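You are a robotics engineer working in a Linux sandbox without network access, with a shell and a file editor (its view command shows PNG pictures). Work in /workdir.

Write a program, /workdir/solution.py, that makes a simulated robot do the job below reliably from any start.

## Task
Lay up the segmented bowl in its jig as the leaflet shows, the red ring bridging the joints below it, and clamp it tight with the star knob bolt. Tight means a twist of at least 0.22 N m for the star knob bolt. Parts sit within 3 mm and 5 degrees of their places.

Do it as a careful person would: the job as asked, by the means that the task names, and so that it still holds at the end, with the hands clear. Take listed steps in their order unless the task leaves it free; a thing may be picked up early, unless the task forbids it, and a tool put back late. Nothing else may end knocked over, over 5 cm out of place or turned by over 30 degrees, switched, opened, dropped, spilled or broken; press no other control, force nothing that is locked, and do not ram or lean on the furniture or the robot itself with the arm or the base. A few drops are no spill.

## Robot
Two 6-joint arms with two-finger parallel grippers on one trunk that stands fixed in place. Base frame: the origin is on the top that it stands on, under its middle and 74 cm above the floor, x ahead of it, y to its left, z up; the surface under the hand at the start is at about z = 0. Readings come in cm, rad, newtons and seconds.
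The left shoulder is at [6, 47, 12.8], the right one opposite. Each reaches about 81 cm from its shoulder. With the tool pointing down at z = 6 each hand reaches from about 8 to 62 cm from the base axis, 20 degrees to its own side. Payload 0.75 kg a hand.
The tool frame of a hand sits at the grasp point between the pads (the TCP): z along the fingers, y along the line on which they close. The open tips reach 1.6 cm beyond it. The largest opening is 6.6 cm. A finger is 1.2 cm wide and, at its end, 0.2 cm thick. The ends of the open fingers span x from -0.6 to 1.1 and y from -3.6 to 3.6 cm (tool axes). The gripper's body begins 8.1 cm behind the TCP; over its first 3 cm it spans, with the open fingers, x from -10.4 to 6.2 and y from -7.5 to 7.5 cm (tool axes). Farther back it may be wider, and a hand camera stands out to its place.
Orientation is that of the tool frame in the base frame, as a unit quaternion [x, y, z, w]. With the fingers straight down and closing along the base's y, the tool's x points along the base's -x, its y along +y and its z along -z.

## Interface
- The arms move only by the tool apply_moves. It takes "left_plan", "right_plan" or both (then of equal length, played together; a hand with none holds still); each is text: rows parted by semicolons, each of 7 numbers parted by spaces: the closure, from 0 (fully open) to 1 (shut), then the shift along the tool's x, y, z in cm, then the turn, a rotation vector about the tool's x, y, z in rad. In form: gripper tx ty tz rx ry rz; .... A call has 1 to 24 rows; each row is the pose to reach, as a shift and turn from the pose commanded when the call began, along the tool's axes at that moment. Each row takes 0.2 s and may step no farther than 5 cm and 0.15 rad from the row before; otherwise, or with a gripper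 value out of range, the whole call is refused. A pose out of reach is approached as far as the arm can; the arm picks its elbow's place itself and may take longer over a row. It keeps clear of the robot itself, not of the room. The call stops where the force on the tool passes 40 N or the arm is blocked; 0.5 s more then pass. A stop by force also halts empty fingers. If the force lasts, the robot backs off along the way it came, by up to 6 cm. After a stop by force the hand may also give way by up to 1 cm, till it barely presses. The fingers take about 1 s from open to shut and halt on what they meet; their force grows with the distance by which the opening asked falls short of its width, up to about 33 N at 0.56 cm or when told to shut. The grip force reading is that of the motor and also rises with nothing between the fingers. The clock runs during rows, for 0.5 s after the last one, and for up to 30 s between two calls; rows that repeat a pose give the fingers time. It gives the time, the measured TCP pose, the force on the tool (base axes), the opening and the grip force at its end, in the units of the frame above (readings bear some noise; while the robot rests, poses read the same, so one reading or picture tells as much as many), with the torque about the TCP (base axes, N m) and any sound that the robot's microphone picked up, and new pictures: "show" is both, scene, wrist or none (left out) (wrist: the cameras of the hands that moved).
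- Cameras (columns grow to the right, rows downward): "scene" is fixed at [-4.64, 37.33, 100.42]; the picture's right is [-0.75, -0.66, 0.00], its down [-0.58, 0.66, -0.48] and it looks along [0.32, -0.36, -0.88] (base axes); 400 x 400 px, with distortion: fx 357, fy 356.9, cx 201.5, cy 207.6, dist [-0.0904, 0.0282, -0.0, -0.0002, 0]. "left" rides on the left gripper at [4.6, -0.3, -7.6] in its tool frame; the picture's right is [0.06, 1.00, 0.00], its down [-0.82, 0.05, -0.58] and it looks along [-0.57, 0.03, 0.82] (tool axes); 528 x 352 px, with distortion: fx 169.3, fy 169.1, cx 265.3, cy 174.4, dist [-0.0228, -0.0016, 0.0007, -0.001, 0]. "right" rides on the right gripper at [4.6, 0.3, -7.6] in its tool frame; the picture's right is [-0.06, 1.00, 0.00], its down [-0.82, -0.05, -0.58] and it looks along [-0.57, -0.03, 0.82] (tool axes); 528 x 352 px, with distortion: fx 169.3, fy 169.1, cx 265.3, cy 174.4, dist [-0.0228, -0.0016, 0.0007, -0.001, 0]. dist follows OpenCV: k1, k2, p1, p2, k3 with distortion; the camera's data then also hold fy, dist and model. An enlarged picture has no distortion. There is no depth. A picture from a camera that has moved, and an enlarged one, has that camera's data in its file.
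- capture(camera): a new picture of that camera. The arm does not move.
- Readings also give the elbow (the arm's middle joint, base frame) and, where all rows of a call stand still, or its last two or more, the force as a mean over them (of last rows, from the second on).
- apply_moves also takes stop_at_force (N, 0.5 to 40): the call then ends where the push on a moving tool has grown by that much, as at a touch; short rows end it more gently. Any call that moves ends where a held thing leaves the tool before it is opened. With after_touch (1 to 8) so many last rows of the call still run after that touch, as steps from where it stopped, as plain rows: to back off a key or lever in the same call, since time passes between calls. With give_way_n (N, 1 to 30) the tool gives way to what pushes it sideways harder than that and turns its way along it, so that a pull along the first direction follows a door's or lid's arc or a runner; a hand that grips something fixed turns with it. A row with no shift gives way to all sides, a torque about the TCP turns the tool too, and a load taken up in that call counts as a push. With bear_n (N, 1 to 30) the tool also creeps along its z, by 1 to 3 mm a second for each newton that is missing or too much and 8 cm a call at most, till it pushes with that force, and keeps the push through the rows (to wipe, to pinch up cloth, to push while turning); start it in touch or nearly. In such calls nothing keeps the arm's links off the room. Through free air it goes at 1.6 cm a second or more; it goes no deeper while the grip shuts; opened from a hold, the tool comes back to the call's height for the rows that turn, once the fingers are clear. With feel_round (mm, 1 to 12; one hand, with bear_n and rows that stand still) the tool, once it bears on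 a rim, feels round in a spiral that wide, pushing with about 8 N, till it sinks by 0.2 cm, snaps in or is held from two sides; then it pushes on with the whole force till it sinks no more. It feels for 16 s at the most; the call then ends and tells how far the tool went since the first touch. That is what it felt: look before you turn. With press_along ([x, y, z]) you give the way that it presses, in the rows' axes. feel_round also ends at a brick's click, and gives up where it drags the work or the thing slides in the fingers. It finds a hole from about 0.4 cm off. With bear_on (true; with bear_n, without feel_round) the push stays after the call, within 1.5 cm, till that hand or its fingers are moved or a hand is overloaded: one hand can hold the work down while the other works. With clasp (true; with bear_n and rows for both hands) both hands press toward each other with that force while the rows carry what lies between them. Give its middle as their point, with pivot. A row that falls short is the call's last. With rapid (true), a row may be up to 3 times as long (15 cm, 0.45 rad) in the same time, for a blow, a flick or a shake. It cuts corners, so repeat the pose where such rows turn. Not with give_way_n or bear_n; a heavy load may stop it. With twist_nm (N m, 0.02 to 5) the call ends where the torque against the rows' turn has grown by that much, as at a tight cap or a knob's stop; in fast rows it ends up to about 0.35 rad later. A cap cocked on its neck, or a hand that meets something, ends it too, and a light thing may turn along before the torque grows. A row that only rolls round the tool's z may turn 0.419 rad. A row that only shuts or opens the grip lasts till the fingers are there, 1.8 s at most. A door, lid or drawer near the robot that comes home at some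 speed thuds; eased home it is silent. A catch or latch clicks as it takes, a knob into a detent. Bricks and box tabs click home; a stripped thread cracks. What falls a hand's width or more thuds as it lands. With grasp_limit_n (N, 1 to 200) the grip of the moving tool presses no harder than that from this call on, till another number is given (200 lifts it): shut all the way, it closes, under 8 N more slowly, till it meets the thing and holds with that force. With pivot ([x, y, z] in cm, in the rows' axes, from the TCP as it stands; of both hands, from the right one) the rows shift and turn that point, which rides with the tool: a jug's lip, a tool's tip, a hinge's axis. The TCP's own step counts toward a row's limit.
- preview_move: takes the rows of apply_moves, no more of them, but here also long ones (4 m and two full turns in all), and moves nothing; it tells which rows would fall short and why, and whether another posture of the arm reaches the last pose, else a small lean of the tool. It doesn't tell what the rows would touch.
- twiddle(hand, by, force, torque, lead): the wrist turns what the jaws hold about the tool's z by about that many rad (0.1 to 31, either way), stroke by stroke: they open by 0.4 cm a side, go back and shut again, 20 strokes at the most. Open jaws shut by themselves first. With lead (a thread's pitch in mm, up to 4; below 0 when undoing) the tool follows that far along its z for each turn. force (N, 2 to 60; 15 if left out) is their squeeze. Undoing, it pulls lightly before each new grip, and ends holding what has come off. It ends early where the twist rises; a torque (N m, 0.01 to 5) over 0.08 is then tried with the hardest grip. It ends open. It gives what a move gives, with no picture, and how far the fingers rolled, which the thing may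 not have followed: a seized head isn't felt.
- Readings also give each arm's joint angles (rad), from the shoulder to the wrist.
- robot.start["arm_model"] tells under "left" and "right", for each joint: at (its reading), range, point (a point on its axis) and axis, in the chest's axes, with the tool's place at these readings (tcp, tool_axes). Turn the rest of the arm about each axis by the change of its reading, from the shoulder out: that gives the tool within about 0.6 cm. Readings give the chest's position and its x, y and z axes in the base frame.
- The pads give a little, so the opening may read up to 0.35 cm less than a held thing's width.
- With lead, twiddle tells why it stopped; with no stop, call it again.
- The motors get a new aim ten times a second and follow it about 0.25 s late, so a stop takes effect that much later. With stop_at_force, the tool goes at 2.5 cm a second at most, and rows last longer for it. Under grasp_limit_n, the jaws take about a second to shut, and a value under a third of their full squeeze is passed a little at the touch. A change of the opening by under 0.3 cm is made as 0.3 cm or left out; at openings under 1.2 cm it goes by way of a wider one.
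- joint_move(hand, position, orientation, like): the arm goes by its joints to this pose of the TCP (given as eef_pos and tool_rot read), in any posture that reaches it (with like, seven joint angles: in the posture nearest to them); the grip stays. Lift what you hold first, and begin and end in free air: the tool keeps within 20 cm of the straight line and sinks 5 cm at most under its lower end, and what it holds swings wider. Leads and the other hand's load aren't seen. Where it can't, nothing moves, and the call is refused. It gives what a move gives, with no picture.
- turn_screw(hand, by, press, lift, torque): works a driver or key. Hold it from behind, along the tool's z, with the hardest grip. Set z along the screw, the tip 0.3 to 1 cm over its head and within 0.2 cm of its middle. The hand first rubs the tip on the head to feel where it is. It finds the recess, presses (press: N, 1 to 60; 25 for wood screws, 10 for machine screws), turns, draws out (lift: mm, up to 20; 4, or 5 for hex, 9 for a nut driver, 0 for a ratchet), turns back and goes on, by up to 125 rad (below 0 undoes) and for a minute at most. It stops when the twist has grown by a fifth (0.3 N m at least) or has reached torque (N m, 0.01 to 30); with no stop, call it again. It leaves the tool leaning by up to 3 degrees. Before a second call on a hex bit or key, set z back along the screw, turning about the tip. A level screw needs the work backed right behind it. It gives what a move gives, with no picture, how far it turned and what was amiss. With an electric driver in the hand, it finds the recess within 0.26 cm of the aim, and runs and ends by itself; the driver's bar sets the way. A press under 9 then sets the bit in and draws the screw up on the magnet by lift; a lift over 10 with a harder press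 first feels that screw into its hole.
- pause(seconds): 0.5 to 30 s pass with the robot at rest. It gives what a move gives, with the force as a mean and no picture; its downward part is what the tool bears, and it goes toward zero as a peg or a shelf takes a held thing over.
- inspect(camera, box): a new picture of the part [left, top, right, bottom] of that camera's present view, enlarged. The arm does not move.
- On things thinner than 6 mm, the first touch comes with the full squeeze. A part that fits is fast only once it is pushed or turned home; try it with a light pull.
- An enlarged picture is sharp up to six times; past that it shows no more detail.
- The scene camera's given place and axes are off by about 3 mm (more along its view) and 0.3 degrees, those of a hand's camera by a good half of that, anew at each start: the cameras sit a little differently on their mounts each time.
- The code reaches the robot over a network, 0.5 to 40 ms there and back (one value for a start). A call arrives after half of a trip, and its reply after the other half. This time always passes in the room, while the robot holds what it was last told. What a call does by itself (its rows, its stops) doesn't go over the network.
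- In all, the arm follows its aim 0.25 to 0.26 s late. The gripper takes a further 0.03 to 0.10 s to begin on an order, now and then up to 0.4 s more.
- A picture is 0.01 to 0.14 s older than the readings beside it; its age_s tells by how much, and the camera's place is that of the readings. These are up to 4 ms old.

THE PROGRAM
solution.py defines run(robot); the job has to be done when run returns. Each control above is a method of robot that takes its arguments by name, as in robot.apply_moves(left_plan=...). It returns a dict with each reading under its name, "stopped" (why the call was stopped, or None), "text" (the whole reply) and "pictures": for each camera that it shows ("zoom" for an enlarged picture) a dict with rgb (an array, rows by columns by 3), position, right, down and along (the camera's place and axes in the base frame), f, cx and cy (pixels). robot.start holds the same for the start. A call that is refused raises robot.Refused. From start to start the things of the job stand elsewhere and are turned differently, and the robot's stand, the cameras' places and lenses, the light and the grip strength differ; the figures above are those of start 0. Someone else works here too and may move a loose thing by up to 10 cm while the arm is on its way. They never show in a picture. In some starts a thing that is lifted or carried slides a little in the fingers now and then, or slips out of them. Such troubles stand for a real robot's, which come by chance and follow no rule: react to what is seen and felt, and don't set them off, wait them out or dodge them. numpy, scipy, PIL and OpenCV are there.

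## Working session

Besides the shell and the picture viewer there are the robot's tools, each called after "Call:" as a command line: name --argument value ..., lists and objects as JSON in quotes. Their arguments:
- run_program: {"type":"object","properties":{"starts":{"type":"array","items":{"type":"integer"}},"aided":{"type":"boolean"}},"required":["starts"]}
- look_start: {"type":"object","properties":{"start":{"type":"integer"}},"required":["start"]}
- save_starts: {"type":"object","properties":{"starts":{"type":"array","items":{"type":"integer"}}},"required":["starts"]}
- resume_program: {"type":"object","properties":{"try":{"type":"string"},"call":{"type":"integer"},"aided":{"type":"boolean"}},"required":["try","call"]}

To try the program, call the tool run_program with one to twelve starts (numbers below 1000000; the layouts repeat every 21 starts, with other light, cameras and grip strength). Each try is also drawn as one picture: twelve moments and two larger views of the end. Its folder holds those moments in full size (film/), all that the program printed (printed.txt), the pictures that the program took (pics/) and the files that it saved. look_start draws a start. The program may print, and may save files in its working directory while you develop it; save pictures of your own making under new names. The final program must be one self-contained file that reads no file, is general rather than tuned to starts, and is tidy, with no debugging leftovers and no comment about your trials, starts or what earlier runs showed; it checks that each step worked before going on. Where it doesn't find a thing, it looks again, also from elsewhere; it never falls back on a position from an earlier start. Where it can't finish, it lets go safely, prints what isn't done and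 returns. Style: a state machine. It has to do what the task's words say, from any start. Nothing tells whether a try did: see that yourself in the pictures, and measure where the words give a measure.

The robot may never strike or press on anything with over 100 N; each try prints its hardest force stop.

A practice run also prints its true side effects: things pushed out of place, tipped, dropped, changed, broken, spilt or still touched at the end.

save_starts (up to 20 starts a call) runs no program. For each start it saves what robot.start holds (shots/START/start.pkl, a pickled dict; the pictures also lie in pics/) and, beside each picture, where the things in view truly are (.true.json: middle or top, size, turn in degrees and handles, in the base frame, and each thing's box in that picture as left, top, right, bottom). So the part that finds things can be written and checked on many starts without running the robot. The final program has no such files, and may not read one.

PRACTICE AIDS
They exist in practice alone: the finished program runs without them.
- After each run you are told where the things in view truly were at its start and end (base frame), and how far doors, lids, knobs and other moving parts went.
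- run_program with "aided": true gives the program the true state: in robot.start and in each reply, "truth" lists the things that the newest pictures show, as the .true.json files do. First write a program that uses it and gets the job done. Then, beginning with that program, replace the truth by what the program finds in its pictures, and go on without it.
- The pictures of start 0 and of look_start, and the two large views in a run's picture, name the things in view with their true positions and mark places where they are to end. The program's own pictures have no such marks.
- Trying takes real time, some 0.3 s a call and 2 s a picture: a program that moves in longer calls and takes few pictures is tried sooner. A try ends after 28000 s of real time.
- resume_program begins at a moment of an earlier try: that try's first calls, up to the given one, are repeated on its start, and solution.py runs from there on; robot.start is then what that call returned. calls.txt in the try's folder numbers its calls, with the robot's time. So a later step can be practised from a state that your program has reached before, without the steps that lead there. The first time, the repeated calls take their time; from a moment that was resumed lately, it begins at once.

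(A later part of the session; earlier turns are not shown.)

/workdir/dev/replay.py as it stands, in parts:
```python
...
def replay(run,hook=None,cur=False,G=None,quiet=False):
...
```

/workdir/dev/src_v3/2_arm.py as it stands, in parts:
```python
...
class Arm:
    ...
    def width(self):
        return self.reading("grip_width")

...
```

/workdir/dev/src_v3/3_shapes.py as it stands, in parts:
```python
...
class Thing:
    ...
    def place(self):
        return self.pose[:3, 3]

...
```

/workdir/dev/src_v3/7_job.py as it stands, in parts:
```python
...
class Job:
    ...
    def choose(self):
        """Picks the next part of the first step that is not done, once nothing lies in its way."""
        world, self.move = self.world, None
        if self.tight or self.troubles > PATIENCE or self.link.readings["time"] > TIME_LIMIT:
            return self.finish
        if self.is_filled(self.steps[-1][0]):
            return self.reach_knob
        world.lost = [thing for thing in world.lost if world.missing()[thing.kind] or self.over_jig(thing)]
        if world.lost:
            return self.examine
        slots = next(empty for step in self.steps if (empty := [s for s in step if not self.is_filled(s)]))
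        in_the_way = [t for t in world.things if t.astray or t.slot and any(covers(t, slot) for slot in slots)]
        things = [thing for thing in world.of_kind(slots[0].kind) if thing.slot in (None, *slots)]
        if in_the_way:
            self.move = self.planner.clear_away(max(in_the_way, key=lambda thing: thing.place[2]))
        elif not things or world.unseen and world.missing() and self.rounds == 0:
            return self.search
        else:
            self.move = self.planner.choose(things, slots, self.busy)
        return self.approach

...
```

```bash
cd /workdir; cat src/6_planner.py
```

```text
# ------------------------------------------------------------------------------------------ planner

INWARD_LIMIT, OUTWARD_LIMIT, BACKWARD_LIMIT, ELBOW_RADIUS = 76.3 * DEG, -62 * DEG, -58 * DEG, 6.8
HOVER, LIFT, RELAY_COST = 7.0, 5.0, 8.0
SKEWS = (0, -14, 14, -25, 25, -33, 33, -39, 39, -44, 44, -49, 49)
DETOURS = [(0, 0), (1.5, 0), (3, 0), (3, 5), (0, -5), (7, 0), (3, -6), (7, 6), (0, -10), (5, 12), (7, -6), (5, -12),
           (13, 6), (13, 14), (13, -12), (20, 10)]
PAD = (0.2, 0, 1.1)
PALM = np.array([(x, s * y) for x, y in ((6.2, 4), (3.5, 7.5), (-4, 7.5), (-10.4, 3.5)) for s in (-1, 1)])
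BODY = np.vstack([extrude(PALM, -8.1, -12), extrude([(-12.5, -3), (-12.5, 3)], -11, -15),
                  extrude(polygon(4.5, 8), -12, -24)])
KNUCKLES = extrude([(x, y) for x in (-2.5, 2.5) for y in (-7, 7)], -5.8, -8.1)


class Room:
    """The obstacles as points, to tell which postures and ways are clear."""

    hulls = {}

    def __init__(self, world, without=None):
        self.world = world
        face = [(12 * t + back, y, 29 * t) for t in np.linspace(0, 1, 14) for y in np.linspace(-21, 21, 18)
                for back in (np.linspace(0, 20 * (1 - t), 6) if abs(y) == 21 else [0])]
        columns = [(centre, radius, z) for centre, _ in ROBOT_FEET[1:]
                   for radius, z in ((10.5, 1), (8.5, 4), (8.5, 8), (8.5, 12), (8, 16))]
        columns += [((0, 0), 5 if z < 8 else 3.2, z) for z in range(1, 45, 3)]
        self.points = np.vstack([apply(world.leaflet.pose, face)]
                                + [extrude(polygon(r, int(r * 3)) + c, z, z)[:int(r * 3)] for c, r, z in columns]
                                + [apply(t.pose, np.vstack([t.shape.samples[::2, :3], t.shape.corners, t.shape.skin]))
                                   for t in (world.jig, *world.things) if t is not without])

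    def hand(self, opening):
        key = round(opening, 1)
        if key not in self.hulls:
            pieces = [finger(key, -1), finger(key, 1), KNUCKLES, BODY]
            self.hulls[key] = [(points, hull(points)) for points in pieces]
        return self.hulls[key]

    def gap(self, corners, planes, frame, points, floor):
        """How far a convex piece in this pose stays from the points, the floor and the walls, at least."""
        placed = apply(frame, corners)
        x, y, z = (placed - self.world.jig.place).T
        gap = min(z.min() - floor, TABLE_AHEAD - x.max(), TABLE_ASIDE + y.min(), TABLE_ASIDE + 10 - y.max(), 3.0)
        near = points[((points > placed.min(axis=0) - 3) & (points < placed.max(axis=0) + 3)).all(axis=1)]
        return min(gap, outside(planes @ inv(frame), near).min()) if len(near) else gap

    def free_for(self, thing, frame, gap):
        return all(self.gap(corners, planes, frame, self.points, -3) > gap for corners, planes in thing.shape.solids)

    def finger_gaps(self, thing, tool, opening, shifts=np.zeros(3)):
        """How far each finger stays from the thing that it is to take, also if that is shifted."""
        surface = thing.surface() + shifts[..., None, :]
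        return [outside(planes @ inv(tool), surface).min(axis=-1) for _, planes in self.hand(opening)[:2]]

    def clearance(self, tool, opening, held=None, floor=0.0):
        """The gaps round the fingers, with what they hold, and round the rest of the hand."""
        points = self.points[norm(self.points[:, :2] - tool[:2, 3], axis=1) < 32]
        gaps = [self.gap(corners, planes, tool, points, floor) for corners, planes in self.hand(opening)]
        load = [self.gap(corners, planes, tool @ held.in_hand, points, floor)
                for corners, planes in held.shape.solids] if held else []
        return min(gaps[:2] + load), min(gaps[2:])

    def elbow_gap(self, arm, q):
        """How far the elbow stays from the side wall."""
        elbow = arm.chain(q + arm.errors[:6])[2][2]
        return TABLE_ASIDE + (elbow - self.world.jig.place)[1] - ELBOW_RADIUS

    def route(self, arm, goal, held=None):
        """Joint angles along a clear way to the goal, raised and drawn in or out as far as need be."""
        def gaps(q):
            opening = max(arm.opening, arm.width())
            return np.r_[self.clearance(arm.forward(q)[0], opening, held, floor=3.0), self.elbow_gap(arm, q), arm.foot_gap(q)]

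        start = arm.joints()
        times = np.linspace(0, 1, max(len(arm.steps(start, goal)) + 1, 5))[1:-1]
        tool, jacobian, _ = arm.chain((start + goal) / 2)
        inward = unit(np.r_[(arm.shoulder - tool[:3, 3])[:2], 0])
        needed = np.minimum(np.minimum(gaps(start), gaps(goal)) - 0.2, [1.5, 1.2, 0.9, 1.0])
        for lift, pull in DETOURS:
            bulge = np.linalg.solve(jacobian.T @ jacobian + np.eye(6), jacobian[:3].T @ (lift * Z + pull * inward))
            bulge[3:] = 0, -bulge[1] - bulge[2], 0
            path = start + np.outer(times, goal - start) + np.outer(np.sin(np.pi * times) ** 0.7, bulge)
            if all(allowed(arm, q, 0) and (gaps(q) >= needed).all() for q in path):
                return [*path, goal]
        raise Trouble(f"no clear way for the {arm.name} arm")

    def strain(self, arm, tool, opening, finger_gap=1.2):
        """How awkward a pose is for the arm, or None if it is out of reach or not clear."""
        q = arm.solve(tool)
        if q is None or q[2] < 0.45 or q[4] < 0.45:
            return None
        near_foot = norm((tool[:3, 3] - arm.shoulder)[:2]) < 26
        near_limit = near_foot or q[2] < 0.8 or abs(q[0] * arm.side - INWARD_LIMIT) < 0.15
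        q = arm.inverse(tool) if near_limit else q - arm.errors[:6]
        foot_gap = arm.foot_gap(q) if near_foot else 3.0
        if not allowed(arm, q, 0.06) or q[2] < 0.5 or self.elbow_gap(arm, q) < 1.2 or foot_gap < 0.1:
            return None
        fingers, body = self.clearance(tool, opening)
        if fingers < finger_gap or body < 1.0:
            return None
        return (max(0.8 - q[2], 0) * 2 + max(0.9 - q[4], 0) * 2 + max(abs(q[5]) - 2.6, 0)
                + max(2.5 - body, 0) * 0.6 + max(1.2 - foot_gap, 0) + max(q[0] * arm.side - INWARD_LIMIT + 0.1, 0) * 4)

    def vantage(self, arm, point, distance, heading=None, side=None):
        """A pose from which the hand's camera sees this point well, facing this way or aslant from this
        side if one is given."""
        bearing = np.arctan2(*(point - arm.shoulder)[1::-1])
        sight = arm.mount[:3, 3] + distance * unit(np.array([-0.17, 0, 1]))
        leans = [(0, 0)] + [axis * angle * DEG for axis in polygon(1, 8, bearing) for angle in (12, 24, 36)]
        found, roll = [], arm.joints()[5]
        for yaw, lean in itertools.product(np.arange(-150, 151, 30) * DEG, leans):
            tool = turn([*lean, 0]) @ turn(Z * (bearing + yaw)) @ DOWN
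            tool[:3, 3] = point - tool[:3, :3] @ sight
            strain = self.strain(arm, tool, arm.opening, 2.5)
            if strain is not None:
                strain += 0.3 * abs(yaw + roll) if heading is None else abs(yaw - heading)
                slant = unit(tool[:3, :3] @ (arm.mount[:3, 3] - sight))[:2]
                strain += 2 * norm(lean) if side is None else 6 * norm(slant - polygon(0.45, 1, side))
                found.append((strain, len(found), tool))
        if not found:
            raise Trouble(f"the {arm.name} camera cannot be brought to see the place")
        return min(found)[2]


def allowed(arm, q, margin):
    """Whether these motor angles are within the joints' ranges and keep the arm off the trunk."""
    low, high = arm.limits.T
    return ((q > low + margin).all() and (q < high - margin).all() and q[1] > BACKWARD_LIMIT + margin
            and OUTWARD_LIMIT + margin < q[0] * arm.side < INWARD_LIMIT - margin / 4)


class Grasp:
    """A way to take a kind of thing from above. The pads close along a heading across a point of the
    thing as it lies on a level top, and the lowest corner of their tips comes to that point's height.
    It is good enough to "seat" the thing in the jig, only to "carry" it aside, or only to "slide" it.
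    A thing that stands on edge (rolled by that angle) is taken to "tip" it, and let go half way over."""

    def __init__(self, kind, point, heading, lean, opening, width, use, cost=0.0, rolled=0, tilt=0):
        tool = turn(Z * heading * DEG) @ DOWN @ turn(Y * lean * DEG) @ turn(X * tilt * DEG)
        lowest = apply(tool, finger(opening, 1)[:2])[:, 2].min()
        tool[:3, 3] = np.subtract(point, [*apply(tool, PAD)[:2], lowest])
        self.in_hand, self.opening, self.width = inv(tool) @ on_edge(kind, rolled), opening, width
        self.use, self.cost = use, cost + (lean / 40) ** 2 + (tilt / 30) ** 2
        self.ending = inv(RESTS[kind]) @ shift(z=0.2 * bool(rolled)) @ on_edge(kind, rolled / 2)


def on_edge(kind, angle):
    """The pose of a thing on a level top, when it is rolled up from lying flat by this angle."""
    frame = turn(Y * angle * DEG) @ RESTS[kind]
    corners = apply(frame, SHAPES[kind].corners)
    return shift(-corners[:, 0].mean(), 0, -corners[:, 2].min()) @ frame if angle else frame


def tip_grasps(kind, height, thickness):
    return [Grasp(kind, (0, 0, z), heading, lean, thickness + 1.6, thickness, "tip", cost, rolled)
            for z, cost in ((1.3, 2), (height - 1.2, 3.5))
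            for rolled in (-90, 90) for heading in (-90, 90) for lean in range(-45, 46, 15)]


def segment_grasps(kind, width, z):
    """Always across the two parallel faces: a grip on the slanted ends would squeeze the segment out."""
    return ([Grasp(kind, (0, 0, z), heading, lean, width + room, width, "seat" if abs(lean) < 40 else "carry", cost)
             for heading in (-90, 90) for lean in range(-48, 49, 12) for room, cost in ((1.4, 0), (0.7, 1.5))]
            + [Grasp(kind, (0, y, 1.35), heading, lean, width + 0.6, width, "carry", 4)
               for heading in (-90, 90) for lean in (-30, 0, 30) for y in (-0.8, 0.8)]
            + [Grasp(kind, (0, 0, 1.3), heading, lean, FULL_OPENING, width, "slide")
               for heading in (-90, 90) for lean in range(-56, 57, 8)] + tip_grasps(kind, width, RING))


GRASPS = {
    "dark": segment_grasps("dark", BIG_WIDTH, 0.9),
    "pale": segment_grasps("pale", BIG_WIDTH, 0.9),
    "red": segment_grasps("red", RED_WIDTH, 0.55),
    "foot": [Grasp("foot", (0, 0, 1.65), 0, lean, 6.2, 4.6, "seat") for lean in (-30, -15, 0, 15, 30)],
    "spacer": [Grasp("spacer", (0, 0, 0.35), 0, lean, 4.8, 3.4, "seat") for lean in (-30, -15, 0, 15, 30)]
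    + tip_grasps("spacer", 3.4, SPACER),
    "bolt": [Grasp("bolt", (0, 0, 0.7), heading, lean, 5.6, 4.0, "seat" if heading == 0 and -40 < lean < 0 else "carry")
             for heading in (0, 180) for lean in range(-45, 46, 15)],
}
Move = namedtuple("Move", "thing arm grasp source target slot")


class Planner:
    """Chooses which arm takes which thing, how, and whether it has to be set aside on the way."""

    def __init__(self, world, arms):
        self.world, self.arms, self.failures = world, arms, Counter()

    def ways(self, kind, *uses):
        return [(arm, grasp) for arm in self.arms for grasp in GRASPS[kind] if grasp.use in uses]

    def holds(self, room, poses, ways, lift):
        """For each of these ways (an arm and a grasp) that works at one of the poses: its cost and that pose."""
        found = {}
        for (arm, grasp), frame in itertools.product(ways, poses):
            tool = frame @ inv(grasp.in_hand)
            strains = (room.strain(arm, at, grasp.opening, 0.12) for at in (tool, tool @ shift(z=-HOVER), shift(z=lift) @ tool))
            strains = list(itertools.takewhile(lambda strain: strain is not None, strains))
            if len(strains) == 3:
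                cost = max(strains) + grasp.cost / 2 + 0.03 * abs(arm.solve(tool)[5]) + self.failures[arm, grasp]
                if cost < found.get((arm, grasp), [np.inf])[0]:
                    found[arm, grasp] = (cost, frame)
        return found

    def picks(self, thing):
        ways = self.ways(thing.kind, "seat", "carry", *["tip"] * thing.astray)
        return self.holds(Room(self.world, thing), alike(thing.kind, thing.pose, thing.astray), ways, LIFT)

    def seats(self, slot):
        room = Room(self.world, self.world.occupant(slot))
        return self.holds(room, alike(slot.kind, slot.pose, spun=True), self.ways(slot.kind, "seat"), 3.4)

    def choose(self, things, slots, busy):
        """The next move, such that as many things as can be go straight to their slots."""
        picks, seats = [self.picks(thing) for thing in things], [self.seats(slot) for slot in slots]
        costs, ways = np.zeros((len(things), len(slots))), {}
        for (i, thing), (j, slot) in itertools.product(enumerate(things), enumerate(slots)):
            direct = {way: picks[i][way][0] + seats[j][way][0] + 0.3 * (way[0] is not busy)
                      for way in picks[i] if way in seats[j]}
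            ways[i, j] = min(direct, key=direct.get, default=None)
            costs[i, j] = direct.get(ways[i, j], RELAY_COST * (1 + (not picks[i]) + 9 * (not seats[j])))
            costs[i, j] += (100 * max(0.88 - thing.merit, 0) - 20 * (thing.slot is slot)
                            + 0.01 * norm(thing.place - slot.pose[:3, 3]))
        pairs = sorted(zip(*linear_sum_assignment(costs)), key=costs.__getitem__)
        for i, j in pairs:
            way = ways[i, j]
            if way:
                return Move(things[i], *way, picks[i][way][1], seats[j][way][1], slots[j])
            if things[i].slot:
                return self.clear_away(things[i])
            move = self.relay(things[i], picks[i], seats[j]) if picks[i] else self.slide(things[i])
            if move:
                return move
        return self.push(things[pairs[0][0]])

    def relay(self, thing, picks, seats):
        """A move to a free place on the table from where the thing can go on to its slot."""
        picks, seats = cheapest(picks, 8), cheapest(seats, 8)
        room, options = Room(self.world, thing), []
        for tried, frame in enumerate(self.free_places(room, thing, self.world.jig.place)):
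            poses = alike(thing.kind, frame)
            firsts = self.holds(room, poses, picks, LIFT)
            seconds = firsts and self.holds(room, poses, seats, LIFT)
            if seconds:
                onward = min(seconds[way][0] + seats[way][0] for way in seconds)
                options += [(picks[way][0] + cost + onward, way, target) for way, (cost, target) in firsts.items()]
            if options and (tried > 60 or not PERIODS[thing.kind] or min(option[0] for option in options) < 1.2):
                break
        if options:
            _, way, target = min(options, key=lambda option: option[0])
            return Move(thing, *way, picks[way][1], target, None)

    def askew_grips(self, room, thing):
        """Ways to straddle a segment askew, so that the jaws turn it square as they shut, the cheapest
        first. With each goes the pose that the segment is turned to."""
        found = []
        for (arm, grasp), skew in itertools.product(self.ways(thing.kind, "slide"), SKEWS):
            turned = thing.pose @ turn(Z * skew * DEG)
            tool = turned @ inv(grasp.in_hand)
            low, high = room.finger_gaps(thing, tool, grasp.opening)
            turned = shift(*tool[:3, 1] * (low - high) / 2) @ turned
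            if low + high > 0.75 and room.free_for(thing, turned, 0.2):
                found += [(cost + 0.6 / (low + high) + abs(skew) / 60, arm, grasp, turned)
                          for cost, _ in self.holds(room, [turned], [(arm, grasp)], 0).values()]
        return [grip[1:] for grip in sorted(found, key=lambda grip: grip[0])]

    def slide(self, thing):
        """A move that slides a segment which cannot be gripped well along the table to where it can."""
        room = Room(self.world, thing)
        steps = itertools.product(range(-9, 10, 3), range(-9, 10, 3), [0], [0], [0], np.arange(-60, 61, 20) * DEG)
        motions = sorted(map(np.array, steps), key=lambda step: norm(step[:2]) + 4 * abs(step[5]))
        for (arm, grasp, turned), motion in itertools.product(self.askew_grips(room, thing)[:5], motions):
            sweep = [nudge(turned, motion * part) for part in (1, 0.75, 0.5, 0.25)]
            if all(self.world.on_table(frame[:3, 3], 3) and room.free_for(thing, frame, 0.4)
                   and self.holds(room, [frame], [(arm, grasp)], 0) for frame in sweep):
                picks = self.holds(room, sweep[:1], self.ways(thing.kind, "seat"), LIFT)
                if picks and min(cost for cost, _ in picks.values()) < 0.5:
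                    return Move(thing, arm, grasp, turned, sweep[0], None)

    def clear_away(self, thing):
        """A move that takes a thing that is astray or in the way, and lays it flat on the table."""
        for way, (_, source) in cheapest(self.picks(thing), 1).items():
            return self.set_aside(Move(thing, *way, source, None, None))
        return self.push(thing)

    def push(self, thing):
        """A move in which the shut fingertips push a thing to where it can be gripped, or toward the open."""
        room, ways = Room(self.world, thing), self.ways(thing.kind, "seat")
        around = room.points[room.points[:, 2] > thing.place[2] - 0.6, :2]

        def awkwardness(frame):
            gap = cdist(around, apply(frame, thing.shape.samples[:, :3])[:, :2]).min()
            cost = 0.1 * norm(frame[:2, 3] - [26, np.copysign(24, frame[1, 3])]) - min(gap, 1.5)
            picks = {} if thing.astray else self.holds(room, alike(thing.kind, frame), ways, LIFT)
            return cost + min([3, *(cost for cost, _ in picks.values())])

        for contact, step, _ in sorted(shoves(thing), key=lambda shove: sum(map(awkwardness, shove[2]))):
            target, options = shift(*step) @ thing.pose, []
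            for heading, lean, tilt in itertools.product(range(0, 360, 40), range(-45, 46, 15), (0, -20, 20)):
                grasp = Grasp(thing.kind, contact, heading, lean, 0, 0, "slide", tilt=tilt)
                tool, backs = RESTS[thing.kind] @ inv(grasp.in_hand), np.outer(np.arange(2.2, -2, -0.15), unit(step))
                touches = np.min(room.finger_gaps(thing, tool, 0, backs), axis=0) < 0.3
                if touches.argmax() > 0:
                    back = backs[touches.argmax() - 1]
                    grasp.in_hand, grasp.cost = inv(shift(*-back) @ tool) @ thing.pose, grasp.cost + norm(back)
                    starts = self.holds(room, [thing.pose], [(arm, grasp) for arm in self.arms], 0)
                    ends = self.holds(room, [target], starts, 0)
                    options += [(starts[way][0] + ends[way][0], way) for way in ends]
            if options:
                return Move(thing, *min(options, key=lambda option: option[0])[1], thing.pose, target, None)
        self.world.lose(thing)
        raise Trouble(f"the {thing.kind} part lies where the fingers cannot get at it")

    def set_aside(self, move):
        """The move that puts the thing down, in the same grasp, on a free place nearby."""
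        thing, arm, grasp = move[:3]
        room, options = Room(self.world, thing), []
        for tried, frame in enumerate(self.free_places(room, thing, thing.place)):
            poses = [flat @ grasp.ending for flat in alike(thing.kind, frame)]
            options += self.holds(room, poses, [(arm, grasp)], LIFT).values()
            cost, target = min(options, key=lambda option: option[0], default=(np.inf, None))
            if cost - grasp.cost / 2 - self.failures[arm, grasp] < 0.1 + tried / 100:
                break
        if not options:
            raise Trouble(f"there is no free place for the {thing.kind} part")
        return move._replace(target=target, slot=None)

    def free_places(self, room, thing, near):
        """Poses in which the thing could lie on the table with room to spare, the nearest first."""
        grid = np.array(list(itertools.product(np.arange(14, 54, 3.0), np.arange(-45, 46, 3.0), [0])))
        low = room.points[room.points[:, 2] < 8, :2]
        for spot in sorted(grid[self.world.on_table(grid, 5)], key=lambda spot: norm(spot - near)):
            if norm(spot - self.world.jig.place) > 13 and norm(low - spot[:2], axis=1).min() > 3.5:
                for yaw in np.arange(0, max(PERIODS[thing.kind], 0.01), 30 * DEG):
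                    frame = level(*spot, yaw) @ RESTS[thing.kind]
                    if room.free_for(thing, frame, 2):
                        yield frame


def shoves(thing):
    """Straight pushes on the sides of a thing, in which the fingertips do not slip: the point of
    contact, the step, and the poses that it may slide and turn to, by how its weight is borne."""
    middle = apply(thing.pose, thing.shape.filling().mean(axis=0))
    outline = thing.corners()[:, :2][ConvexHull(thing.corners()[:, :2]).vertices]
    for start, end in zip(outline, np.roll(outline, -1, axis=0)):
        side = np.r_[end - start, 0]
        inward = np.cross(Z, unit(side))
        shares = (0.5, 0.9 / norm(side), 1 - 0.9 / norm(side)) if norm(side) > 2.5 else (0.5,)
        for share, slant, length in itertools.product(shares, (0, -0.35, 0.35), (2, 3.5, 5)):
            contact, step = np.r_[start, middle[2]] + share * side, rot(Z * slant) @ inward * length
            motions = [shoved(middle, contact, inward, step, gyration) for gyration in (1.9, 2.9)]
            if all(motion is not None for motion in motions):
                yield contact, step, [motion @ thing.pose for motion in motions]


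def shoved(middle, contact, inward, step, gyration):
    """How a thing moves on the table when a point of its side is pushed along, or None if that slips."""
    motion = np.eye(4)
    for _ in range(10):
        centre = apply(motion, middle)
        lever_arm = apply(motion, contact) - centre
        spin = np.cross(lever_arm, step / 10) / (gyration ** 2 + lever_arm @ lever_arm)
        glide = step / 10 - np.cross(spin, lever_arm)
        if unit(glide) @ motion[:3, :3] @ inward < np.cos(35 * DEG):
            return None
        motion = shift(*centre + glide) @ turn(spin) @ shift(*-centre) @ motion
    return motion


def cheapest(holds, count):
    return dict(sorted(holds.items(), key=lambda item: item[1][0])[:count])


def alike(kind, frame, spun=False):
    """The poses that are as good as this one: a round thing may be spun about its axis. (The bolt's
    pose on the table tells which side is up, so it is spun only if asked.)"""
    if not PERIODS[kind] or kind == "bolt" and spun:
        return [frame @ turn(Z * yaw) for yaw in np.arange(0, 360, 20) * DEG]
    return [frame]
```

```bash
cd /workdir/dev; cat replay.py; cat > t80.py <<'E'
from replay import *
G={}
def hook(J,n,i0):
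    m=J.move
    if m and m.grasp.use=='slide' and n in('approach','grip','slide','check'):
        tool=m.source@np.linalg.inv(m.grasp.in_hand)
        print(J.R.i,n,'thing',m.thing.place.round(2),round(G['yaw_of'](m.thing.pose)*57.3),'source',m.source[:3,3].round(2),round(G['yaw_of'](m.source)*57.3),'target',m.target[:3,3].round(2),round(G['yaw_of'](m.target)*57.3),'tool z',tool[:3,2].round(2),'y',tool[:3,1].round(2),'tcp',tool[:3,3].round(2),'w',m.arm.width())
    if J.R.i>356: raise End
replay('034*',hook,G=G)
E
time python t80.py 2>&1 | cut -c1-230
```

```text
# replays a run's log through that run's own solution.py (or src with cur=True), calling hook(job,state_name,i) after each state
import glob,pickle,sys,time,numpy as np,cv2
np.set_printoptions(precision=2,suppress=True,linewidth=220)
class End(BaseException): pass
class Replay:
    class Refused(Exception): pass
    def __init__(s,L): s.L=L; s.i=0; s.start=L[0][2]
    def __getattr__(s,n):
        def f(**kw):
            if s.i+1>=len(s.L): raise End('log ends')
            if s.L[s.i+1][0]!=n: raise End(f'diverged at {s.i+1}: {n} vs {s.L[s.i+1][0]}')
            s.i+=1; r=s.L[s.i][2]
            if 'refused' in r: raise s.Refused(r['refused'])
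            return r
        return f
def replay(run,hook=None,cur=False,G=None,quiet=False):
    d=sorted(glob.glob('/workdir/runs/'+run))[-1]; L=pickle.load(open(d+'/log.pkl','rb')); G={} if G is None else G
    if cur:
        for f in sorted(glob.glob('/workdir/src/*.py')): exec(compile(open(f).read(),f,'exec'),G)
    else: exec(compile(open(d+'/solution.py').read().split('import pickle, time, traceback')[0],d+'/solution.py','exec'),G)
    R=Replay(L); J=G['Job'](R); J.R=R; J.views=[]; pic=J.world.picture
    if quiet: G['print']=lambda *a,**k: None
    def picture(*a,**k):
        v=pic(*a,**k); v.i=R.i; v.prior=v.pose; J.views=J.views[-3:]+[v]; return v
    J.world.picture=picture
    import inspect
    names=[n for n in G['Job'].__dict__ if callable(G['Job'].__dict__[n]) and f'self.{n}' in ''.join(l for l in open(d+'/solution.py').read().replace(f'self.{n}(','').splitlines(True)) and n!='run']
    for n in names:
        def mk(n,f):
            def w():
                i0=R.i
                try: return f()
                finally:
                    if hook: hook(J,n,i0)
            w.__name__=n; return w
        setattr(J,n,mk(n,getattr(J,n)))
    try: J.run()
    except End as e: print('END',e)
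    return J
def tile(ims,cols,name='a',size=None):
    h=max(i.shape[0] for i in ims); w=max(i.shape[1] for i in ims)
    ims=[np.pad(i,((0,h-i.shape[0]),(0,w-i.shape[1]),(0,0))) for i in ims]; ims+=[ims[0]*0]*(-len(ims)%cols)
    im=np.vstack([np.hstack(ims[i:i+cols]) for i in range(0,len(ims),cols)])
    if size: im=cv2.resize(im,None,fx=size,fy=size,interpolation=cv2.INTER_AREA)
    cv2.imwrite(f'/workdir/v/{name}.png',im[:,:,::-1])
def draw(view,things,k=2,others=(),gain=1.0,crop=None,label=''):
    im=np.uint8(np.clip(view.rgb*gain,0,255)); im=cv2.resize(im,None,fx=k,fy=k,interpolation=cv2.INTER_CUBIC)
    for t,(p,_,_) in zip(things,view.visible_edges(things,others)):
        for u in view.project(p): cv2.circle(im,tuple(int(v) for v in ((u+.5)*k-.5)*16),10,(0,255,0),-1,cv2.LINE_AA,4)
    if crop: im=im[int(crop[1]*k):int(crop[3]*k),int(crop[0]*k):int(crop[2]*k)].copy()
    cv2.putText(im,f'{getattr(view,"i","")} {label}',(3,14),0,.5,(255,255,0),1); return im
276 approach thing [  8.32 -34.88   1.  ] 54 source [  8.24 -34.59   1.  ] -83 target [ 13.05 -35.96   1.  ] -83 tool z [-0.42 -0.4  -0.81] y [-0.9   0.33  0.3 ] tcp [  4.51 -33.74   2.42] w 0.0
284 approach thing [  8.31 -34.65   1.  ] 50 source [  8.31 -34.65   1.  ] 50 target [ 13.05 -36.19   1.  ] 50 tool z [-0.42 -0.4  -0.81] y [-0.89  0.33  0.3 ] tcp [  5.04 -32.76   2.42] w 0.0
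287 grip thing [  8.31 -34.65   1.  ] 50 source [  8.31 -34.65   1.  ] 50 target [ 13.05 -36.19   1.  ] 50 tool z [-0.42 -0.4  -0.81] y [-0.89  0.33  0.3 ] tcp [  5.04 -32.76   2.42] w 0.0
288 slide thing [  8.31 -34.65   1.  ] 50 source [  8.31 -34.65   1.  ] 50 target [ 13.05 -36.19   1.  ] 50 tool z [-0.42 -0.4  -0.81] y [-0.89  0.33  0.3 ] tcp [  5.04 -32.76   2.42] w 0.0
291 check thing [ 12.74 -35.94   1.  ] 48 source [  8.31 -34.65   1.  ] 50 target [ 13.05 -36.19   1.  ] 50 tool z [-0.42 -0.4  -0.81] y [-0.89  0.33  0.3 ] tcp [  5.04 -32.76   2.42] w 0.0
293 approach thing [ 12.7  -35.95   1.  ] 48 source [ 13.11 -35.96   1.  ] -1 target [ 16.16 -35.95   1.  ] -1 tool z [-0.01 -0.53 -0.85] y [-1.    0.01  0.  ] tcp [ 13.12 -35.2    2.8 ] w 6.57
296 grip thing [ 12.7  -35.95   1.  ] 48 source [ 13.11 -35.96   1.  ] -1 target [ 16.16 -35.95   1.  ] -1 tool z [-0.01 -0.53 -0.85] y [-1.    0.01  0.  ] tcp [ 13.12 -35.2    2.8 ] w 5.64
grip: the grip on the red part is 5.6 cm wide
306 approach thing [ 12.64 -35.94   1.  ] 48 source [ 13.06 -35.95   1.  ] -1 target [ 16.06 -33.01   1.  ] -1 tool z [-0.01 -0.53 -0.85] y [-1.    0.02  0.  ] tcp [ 13.07 -35.19   2.8 ] w 6.59
309 grip thing [ 12.64 -35.94   1.  ] 48 source [ 13.06 -35.95   1.  ] -1 target [ 16.06 -33.01   1.  ] -1 tool z [-0.01 -0.53 -0.85] y [-1.    0.02  0.  ] tcp [ 13.07 -35.19   2.8 ] w 5.64
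grip: the grip on the red part is 5.6 cm wide
319 approach thing [ 12.6  -35.94   1.  ] 48 source [ 13.03 -35.95   1.  ] -1 target [ 13.01 -32.99   1.  ] -1 tool z [-0.01 -0.41 -0.91] y [-1.    0.02 -0.  ] tcp [ 13.04 -35.32   2.87] w 6.59
322 grip thing [ 12.6  -35.94   1.  ] 48 source [ 13.03 -35.95   1.  ] -1 target [ 13.01 -32.99   1.  ] -1 tool z [-0.01 -0.41 -0.91] y [-1.    0.02 -0.  ] tcp [ 13.04 -35.32   2.87] w 5.64
grip: the grip on the red part is 5.6 cm wide
332 approach thing [ 12.59 -35.97   1.  ] 48 source [ 13.01 -35.98   1.  ] -1 target [ 15.98 -33.     1.  ] -1 tool z [-0.01 -0.53 -0.85] y [-1.    0.03  0.  ] tcp [ 13.03 -35.22   2.8 ] w 6.59
335 grip thing [ 12.59 -35.97   1.  ] 48 source [ 13.01 -35.98   1.  ] -1 target [ 15.98 -33.     1.  ] -1 tool z [-0.01 -0.53 -0.85] y [-1.    0.03  0.  ] tcp [ 13.03 -35.22   2.8 ] w 5.64
grip: the grip on the red part is 5.6 cm wide
345 approach thing [ 12.63 -35.98   1.  ] 47 source [ 13.06 -35.99   1.  ] -2 target [ 13.08 -33.02   1.  ] -2 tool z [-0.01 -0.41 -0.91] y [-1.    0.03 -0.  ] tcp [ 13.08 -35.36   2.87] w 6.59
348 grip thing [ 12.63 -35.98   1.  ] 47 source [ 13.06 -35.99   1.  ] -2 target [ 13.08 -33.02   1.  ] -2 tool z [-0.01 -0.41 -0.91] y [-1.    0.03 -0.  ] tcp [ 13.08 -35.36   2.87] w 3.57
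349 slide thing [ 12.63 -35.98   1.  ] 47 source [ 13.06 -35.99   1.  ] -2 target [ 13.08 -33.02   1.  ] -2 tool z [-0.01 -0.41 -0.91] y [-1.    0.03 -0.  ] tcp [ 13.08 -35.36   2.87] w 3.15
352 check thing [ 13.15 -34.75   1.  ] 0 source [ 13.06 -35.99   1.  ] -2 target [ 13.08 -33.02   1.  ] -2 tool z [-0.01 -0.41 -0.91] y [-1.    0.03 -0.  ] tcp [ 13.08 -35.36   2.87] w 6.59
END 
real	1m35.357s
user	2m8.242s
sys	0m0.388s
```

```bash
cd /workdir; cat src/2_arm.py
```

```text
# --------------------------------------------------------------------------------------------- arms

UPPER_ARM, ELBOW_BEND, FOREARM, HAND = 30.587, 0.1959, 30.0, 19.975
JOINTS = [0, 1, 3, 4, 5, 6]
FLANGE = np.array([[0.0, 0.0, 1.0], [0.0, 1.0, 0.0], [-1.0, 0.0, 0.0]])
FULL_OPENING = 6.6
ROW_STEP, ROW_TURN, ROW_ROLL, ROWS = 4.0, 0.135, 0.4, 24

# Spread of what the motors do not tell: joint offsets, joint gains, sag, link lengths, the place of
# the arm's foot and the seat of the hand. RIPPLE is what is left over at any one posture.
ERROR_SPREAD = np.r_[[0.02] * 3, [0.035] * 3, [0.006] * 6, [0.004] * 3, [0.1] * 2,
                     1.0, 1.0, 0.3, 0.003, 0.003, [0.12] * 3, [0.005] * 3]
RIPPLE = np.r_[[0.08] * 3, [0.0025] * 3]

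# The robot keeps these balls round the hand (place and radius) off these drums round the arm's own
# foot (radius and height).
HAND_BALLS = np.array([(x, side * y, z, radius) for side in (-1, 1) for x, y, z, radius in (
    (0.3, 3.4, -0.1, 1.7), (0, 3.6, -4.5, 3.6), (0.1, 4.8, -9.2, 3.6), (4.3, 1.9, -9.6, 2.6), (-2.9, 0, -11.8, 6.2))])
FOOT_DRUMS = np.array([(10.7, 8.4), (4.5, 19.0)])


class Trouble(Exception):
    """A step did not work."""


class Stopped(Trouble):
    """A move ended early."""


class Link:
    """Passes calls on to the robot and keeps the newest readings."""

    def __init__(self, robot):
        self.robot, self.readings = robot, robot.start

    def call(self, name, **arguments):
        try:
            reply = getattr(self.robot, name)(**arguments)
        except self.robot.Refused as refusal:
            raise Trouble(f"{name} was refused: {refusal}") from refusal
        if "left_eef_pos" in reply:
            self.readings = reply
        return reply


class Arm:
    """One arm. Poses are true ones: the arm learns from its camera how far its motors are off."""

    def __init__(self, link, name):
        self.link, self.name = link, name
        self.side = -1 if name == "left" else 1
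        self.signs = np.array([self.side, 1, 1, self.side, 1, self.side])
        model = link.readings["arm_model"][name]
        self.shoulder = np.add(model["point"][1], link.readings["chest position"])
        self.limits = np.array(model["range"])[JOINTS]
        self.mount = inv(self.read_pose()) @ camera_pose(link.readings["pictures"][name])
        self.errors, self.doubt = np.zeros(len(ERROR_SPREAD)), np.diag(ERROR_SPREAD ** 2)
        self.ripple = np.zeros(6)
        self.command, self.in_step = self.joints(), False
        self.drag = np.zeros((2, 6))
        self.opening, self.shyness = FULL_OPENING, 0.0

    # Readings

    def reading(self, key):
        return self.link.readings[f"{self.name}_{key}"]

    def width(self):
        return self.reading("grip_width")

    def read_pose(self):
        return pose(Rotation.from_quat(self.reading("tool_rot")).as_matrix(), self.reading("eef_pos"))

    def joints(self):
        """The motors' angles, refined by the finer reading of the tool's pose."""
        coarse = np.array(self.reading("joint angles"))[JOINTS] * self.signs
        tool, jacobian, _ = self.chain(coarse)
        weight = np.r_[[0.07] * 3, [1.0] * 3]
        system = np.vstack([jacobian * weight[:, None], np.eye(6)])
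        misfit = np.r_[difference(self.read_pose(), tool) * weight, np.zeros(6)]
        return coarse + np.linalg.lstsq(system, misfit, rcond=None)[0]

    def tool(self):
        return self.forward(self.joints())[0]

    # Kinematics

    def chain(self, q):
        """The tool's nominal pose, its Jacobian, and a point on each joint's axis."""
        waist = rot(Z * q[0])
        fore = waist @ rot(Y * (q[1] + q[2] - np.pi / 2))
        rolled = fore @ rot(X * q[3])
        hand = rolled @ rot(Y * q[4]) @ rot(X * q[5])
        elbow = self.shoulder + waist @ rot(Y * (q[1] + ELBOW_BEND)) @ Z * UPPER_ARM
        wrist = elbow + fore[:, 0] * FOREARM
        tool = pose(hand @ FLANGE, wrist + hand[:, 0] * HAND)
        axes = np.array([Z, waist[:, 1], waist[:, 1], fore[:, 0], rolled[:, 1], hand[:, 0]])
        points = np.array([self.shoulder, self.shoulder, elbow, wrist, wrist, wrist])
        return tool, np.vstack([np.cross(axes, tool[:3, 3] - points).T, axes.T]), points

    def solve(self, tool):
        """Nominal joint angles for a pose (elbow up, wrist bent down), or None beyond reach."""
        wrist = tool[:3, 3] - HAND * tool[:3, 2] - self.shoulder
        span = norm(wrist)
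        if not 15 < span < UPPER_ARM + FOREARM - 0.2:
            return None
        at_shoulder = np.arccos((UPPER_ARM ** 2 + span ** 2 - FOREARM ** 2) / (2 * UPPER_ARM * span))
        at_elbow = np.arccos((span ** 2 - UPPER_ARM ** 2 - FOREARM ** 2) / (2 * UPPER_ARM * FOREARM))
        waist = np.arctan2(wrist[1], wrist[0])
        shoulder = np.arccos(wrist[2] / span) - at_shoulder - ELBOW_BEND
        elbow = at_elbow + ELBOW_BEND
        rest = (rot(Z * waist) @ rot(Y * (shoulder + elbow - np.pi / 2))).T @ tool[:3, :3] @ FLANGE.T
        return np.array([waist, shoulder, elbow, np.arctan2(rest[1, 0], -rest[2, 0]),
                         np.arccos(np.clip(rest[0, 0], -1, 1)), np.arctan2(rest[0, 1], rest[0, 2])])

    def loads(self, q):
        """The lever of the hand's weight about each joint."""
        tool, jacobian, _ = self.chain(q)
        return (lever(-10 * tool[:3, 2]) @ jacobian)[2]

    def forward(self, q):
        """The true pose at these motor angles, and how it depends on each of the arm's errors."""
        tool, jacobian, points = self.chain(q + self.errors[:6])
        links = np.c_[unit(points[2:4] - points[1:3]), np.zeros((2, 3))].T
        effect = np.hstack([jacobian, jacobian * (q - [0.7 * self.side, 0.4, 1, 0, 1.6, 0]),
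                            (jacobian * (self.loads(q) - [0, -42, -28, 0, 0, 0]) / 10)[:, [1, 2, 4]], links,
                            lever(tool[:3, 3] - self.shoulder)[:, :5], np.kron(np.eye(2), tool[:3, :3])])
        return nudge(tool, effect[:, 6:] @ self.errors[6:] + self.ripple), effect

    def inverse(self, goal):
        """The motor angles that truly bring the tool to this pose."""
        q = self.solve(goal)
        if q is None:
            raise Trouble(f"the {self.name} arm cannot reach the pose")
        q = q - self.errors[:6]
        for _ in range(4):
            tool, effect = self.forward(q)
            q = q + np.clip(np.linalg.solve(effect[:, :6], difference(goal, tool)), -0.1, 0.1)
        return q

    # Calibration

    def camera(self):
        """Where the camera should be, and the covariance of that."""
        self.ripple = np.zeros(6)
        tool, effect = self.forward(self.joints())
        camera = tool @ self.mount
        carry = lever(camera[:3, 3] - tool[:3, 3])
        return camera, carry @ (effect @ self.doubt @ effect.T + np.diag(RIPPLE ** 2)) @ carry.T

    def learn(self, camera, covariance):
        """Takes in where a picture showed the camera to be (a Kalman update)."""
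        q, seen = self.joints(), camera @ inv(self.mount)
        self.ripple = np.zeros(6)
        tool, effect = self.forward(q)
        carry = lever(seen[:3, 3] - camera[:3, 3])
        expected = effect @ self.doubt @ effect.T + np.diag(RIPPLE ** 2)
        gain = self.doubt @ effect.T @ inv(expected)
        self.errors = self.errors + gain @ difference(seen, tool)
        self.doubt = self.doubt - gain @ (expected - carry @ covariance @ carry.T) @ gain.T
        self.ripple = difference(seen, self.forward(q)[0])

    def remount(self, mount):
        """Takes a better seat of the camera on the hand, and leaves the camera where it is."""
        self.errors[-6:] += difference(self.mount @ inv(mount), np.eye(4))
        self.mount = mount

    # Motion

    def lead(self, q, direction):
        """How far the command must lie from the wanted angles to overcome weight and friction."""
        loads = self.loads(q)
        friction = [2.4, 1.2, 7.0, 2.4, 3.2, 2.1] + np.abs(loads) * [0, 0.25, 0, 0.2, 0.2, 0]
        weight = loads * [0, 0.38, 0.29, 0.3, 0.3, 0]
        return (weight + direction * friction) / 1000 + np.where(direction > 0, *self.drag)

    def foot_gap(self, q):
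        """How much nearer to its own foot the arm would let the hand come."""
        balls = apply(self.chain(q + self.lead(q, np.zeros(6)))[0], HAND_BALLS[:, :3])
        beyond = np.c_[norm(balls[:, :2] - self.shoulder[:2], axis=1), balls[:, 2]] - FOOT_DRUMS[:, None]
        return (norm(beyond.clip(0), axis=2) - HAND_BALLS[:, 3]).min() - self.shyness

    def steps(self, start, goal, stretch=1.0):
        """Joint angles from start to goal, each a row's step from the last."""
        travel = np.abs(goal - start) @ [58, 58, 48, 20, 20, 0]
        samples = [self.chain(q)[0] for q in np.linspace(start, goal, 2 + int(travel / 12))]
        moves = np.array([difference(b, a) for a, b in zip(samples, samples[1:])])
        rows = max(norm(moves[:, :3], axis=1).max() / ROW_STEP, norm(moves[:, 3:], axis=1).max() / ROW_TURN)
        return list(np.linspace(start, goal, 1 + max(1, int(np.ceil(rows * len(moves) / stretch))))[1:])

    def rows(self, path):
        """The text of rows that lead through these commanded angles."""
        origin = inv(self.chain(self.command)[0])
        moves = [origin @ self.chain(q)[0] for q in path]
        closure = 1 - self.opening / FULL_OPENING
        return ";".join(" ".join(f"{v:.5f}" for v in np.r_[closure, m[:3, 3], rotvec(m[:3, :3])]) for m in moves)

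    def send(self, commands, **options):
        for first in range(0, len(commands), ROWS):
            part = commands[first:first + ROWS]
            reply = self.link.call("apply_moves", **{f"{self.name}_plan": self.rows(part)}, **options)
            self.command = part[-1]
            fault = reply["stopped"] or next((f"{k}: {reply[k]}" for k in reply if "out of reach" in k), None)
            if fault:
                self.lose_step()
                if "robot's body" in fault and self.foot_gap(self.command) < 1:
                    self.shyness += max(self.foot_gap(self.command), 0) + 0.1
                raise Stopped(f"the {self.name} arm stopped ({fault})")

    def follow(self, path, **options):
        """Drives the motors through these angles, and returns how each of them moved last."""
        here = self.joints()
        targets = []
        for goal in path:
            targets += self.steps(targets[-1] if targets else here, goal)
        commands, direction = [self.command], np.zeros(6)
        for target in ease([here] + targets):
            moving = np.abs(target - here) > np.where(direction * (target - here) > 0, 0, 0.0005)
            direction = np.where(moving, np.sign(target - here), direction)
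            here = np.where(moving, target, here)
            command = np.where(moving, target + self.lead(target, direction), commands[-1])
            commands += self.steps(commands[-1], command, 1.08)
        self.send(commands[1:], **options)
        return direction

    def arrive(self, path):
        """Follows a path that ends in free air, and learns from the miss how the joints drag."""
        direction = self.follow(path)
        if norm(difference(self.forward(path[-1])[0], self.tool()) * [1, 1, 1, 20, 20, 20]) > 2:
            raise Trouble(f"something holds the {self.name} arm back")
        self.drag += 0.15 * np.clip(path[-1] - self.joints(), -0.006, 0.006) * [direction > 0, direction < 0]

    def line(self, *goals):
        """Joint angles along straight lines from the tool through these poses."""
        path, here = [], self.tool()
        for goal in goals:
            motion = difference(goal, here)
            count = int(np.ceil(max(norm(motion[:3]) / 2.5, norm(motion[3:]) / 0.1, 1e-6)))
            path += [self.inverse(nudge(here, motion * (i + 1) / count)) for i in range(count)]
            here = goal
        return path

    def settle(self, way, tolerance, point=(0, 0, 0), may_touch=False):
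        """Goes straight through these poses, and corrects till this point of the tool is at the last."""
        drive, goal = self.follow if may_touch else self.arrive, way[-1]
        for poses in (way, [goal], [goal], [goal]):
            drive(self.line(*poses))
            miss = norm((apply(goal, point) - apply(self.tool(), point)) * [1, 1, 0.5])
            if miss < tolerance:
                return
        if miss > tolerance + 0.1:
            raise Trouble(f"the {self.name} arm comes to rest {miss:.1f} cm from where it should")

    def roll(self, angle, **options):
        """Turns the last joint alone to this angle, and tells whether it got there."""
        rows = 1 + int(abs(angle - self.command[5]) / ROW_ROLL)
        try:
            self.send(list(np.linspace(self.command, np.r_[self.command[:5], angle], rows + 1)[1:]), **options)
        except Stopped:
            return False
        return True

    def roll_centre(self):
        """The point of the tool that stays in place while the hand rolls."""
        q = self.joints()
        return (inv(self.forward(q)[0]) @ self.forward(q + np.eye(6)[5] * np.pi)[0])[:3, 3] / 2

    def set_opening(self, opening, **options):
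        """Moves the fingers alone, and returns the width between them."""
        self.opening = opening
        self.send([self.command], **options)
        return self.width()

    def lose_step(self):
        """Notes that the robot has set the commanded pose to the measured one."""
        self.command, self.in_step = self.joints(), False

    def fall_in_step(self):
        """Sets the commanded pose outright, in free air, so that it is known exactly again."""
        tool = self.chain(self.command)[0]
        self.link.call("joint_move", hand=self.name, position=tool[:3, 3].tolist(),
                       orientation=Rotation.from_matrix(tool[:3, :3]).as_quat().tolist(),
                       like=np.insert(self.command * self.signs, 2, 0).tolist())
        self.in_step = True


def ease(path):
    """Retimes a path so that it slows down toward its end."""
    left = np.r_[0, 0.06, 0.24, 0.6, 1.2, np.arange(2, len(path))]
    times = len(path) - 1 - left[left < len(path) - 1][::-1]
    return np.array([np.interp(times, np.arange(len(path)), angles) for angles in np.transpose(path)]).T


def camera_pose(picture):
    axes = np.array([picture["right"], picture["down"], picture["along"]]).T
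    return pose(Rotation.from_matrix(axes).as_matrix(), picture["position"])
```

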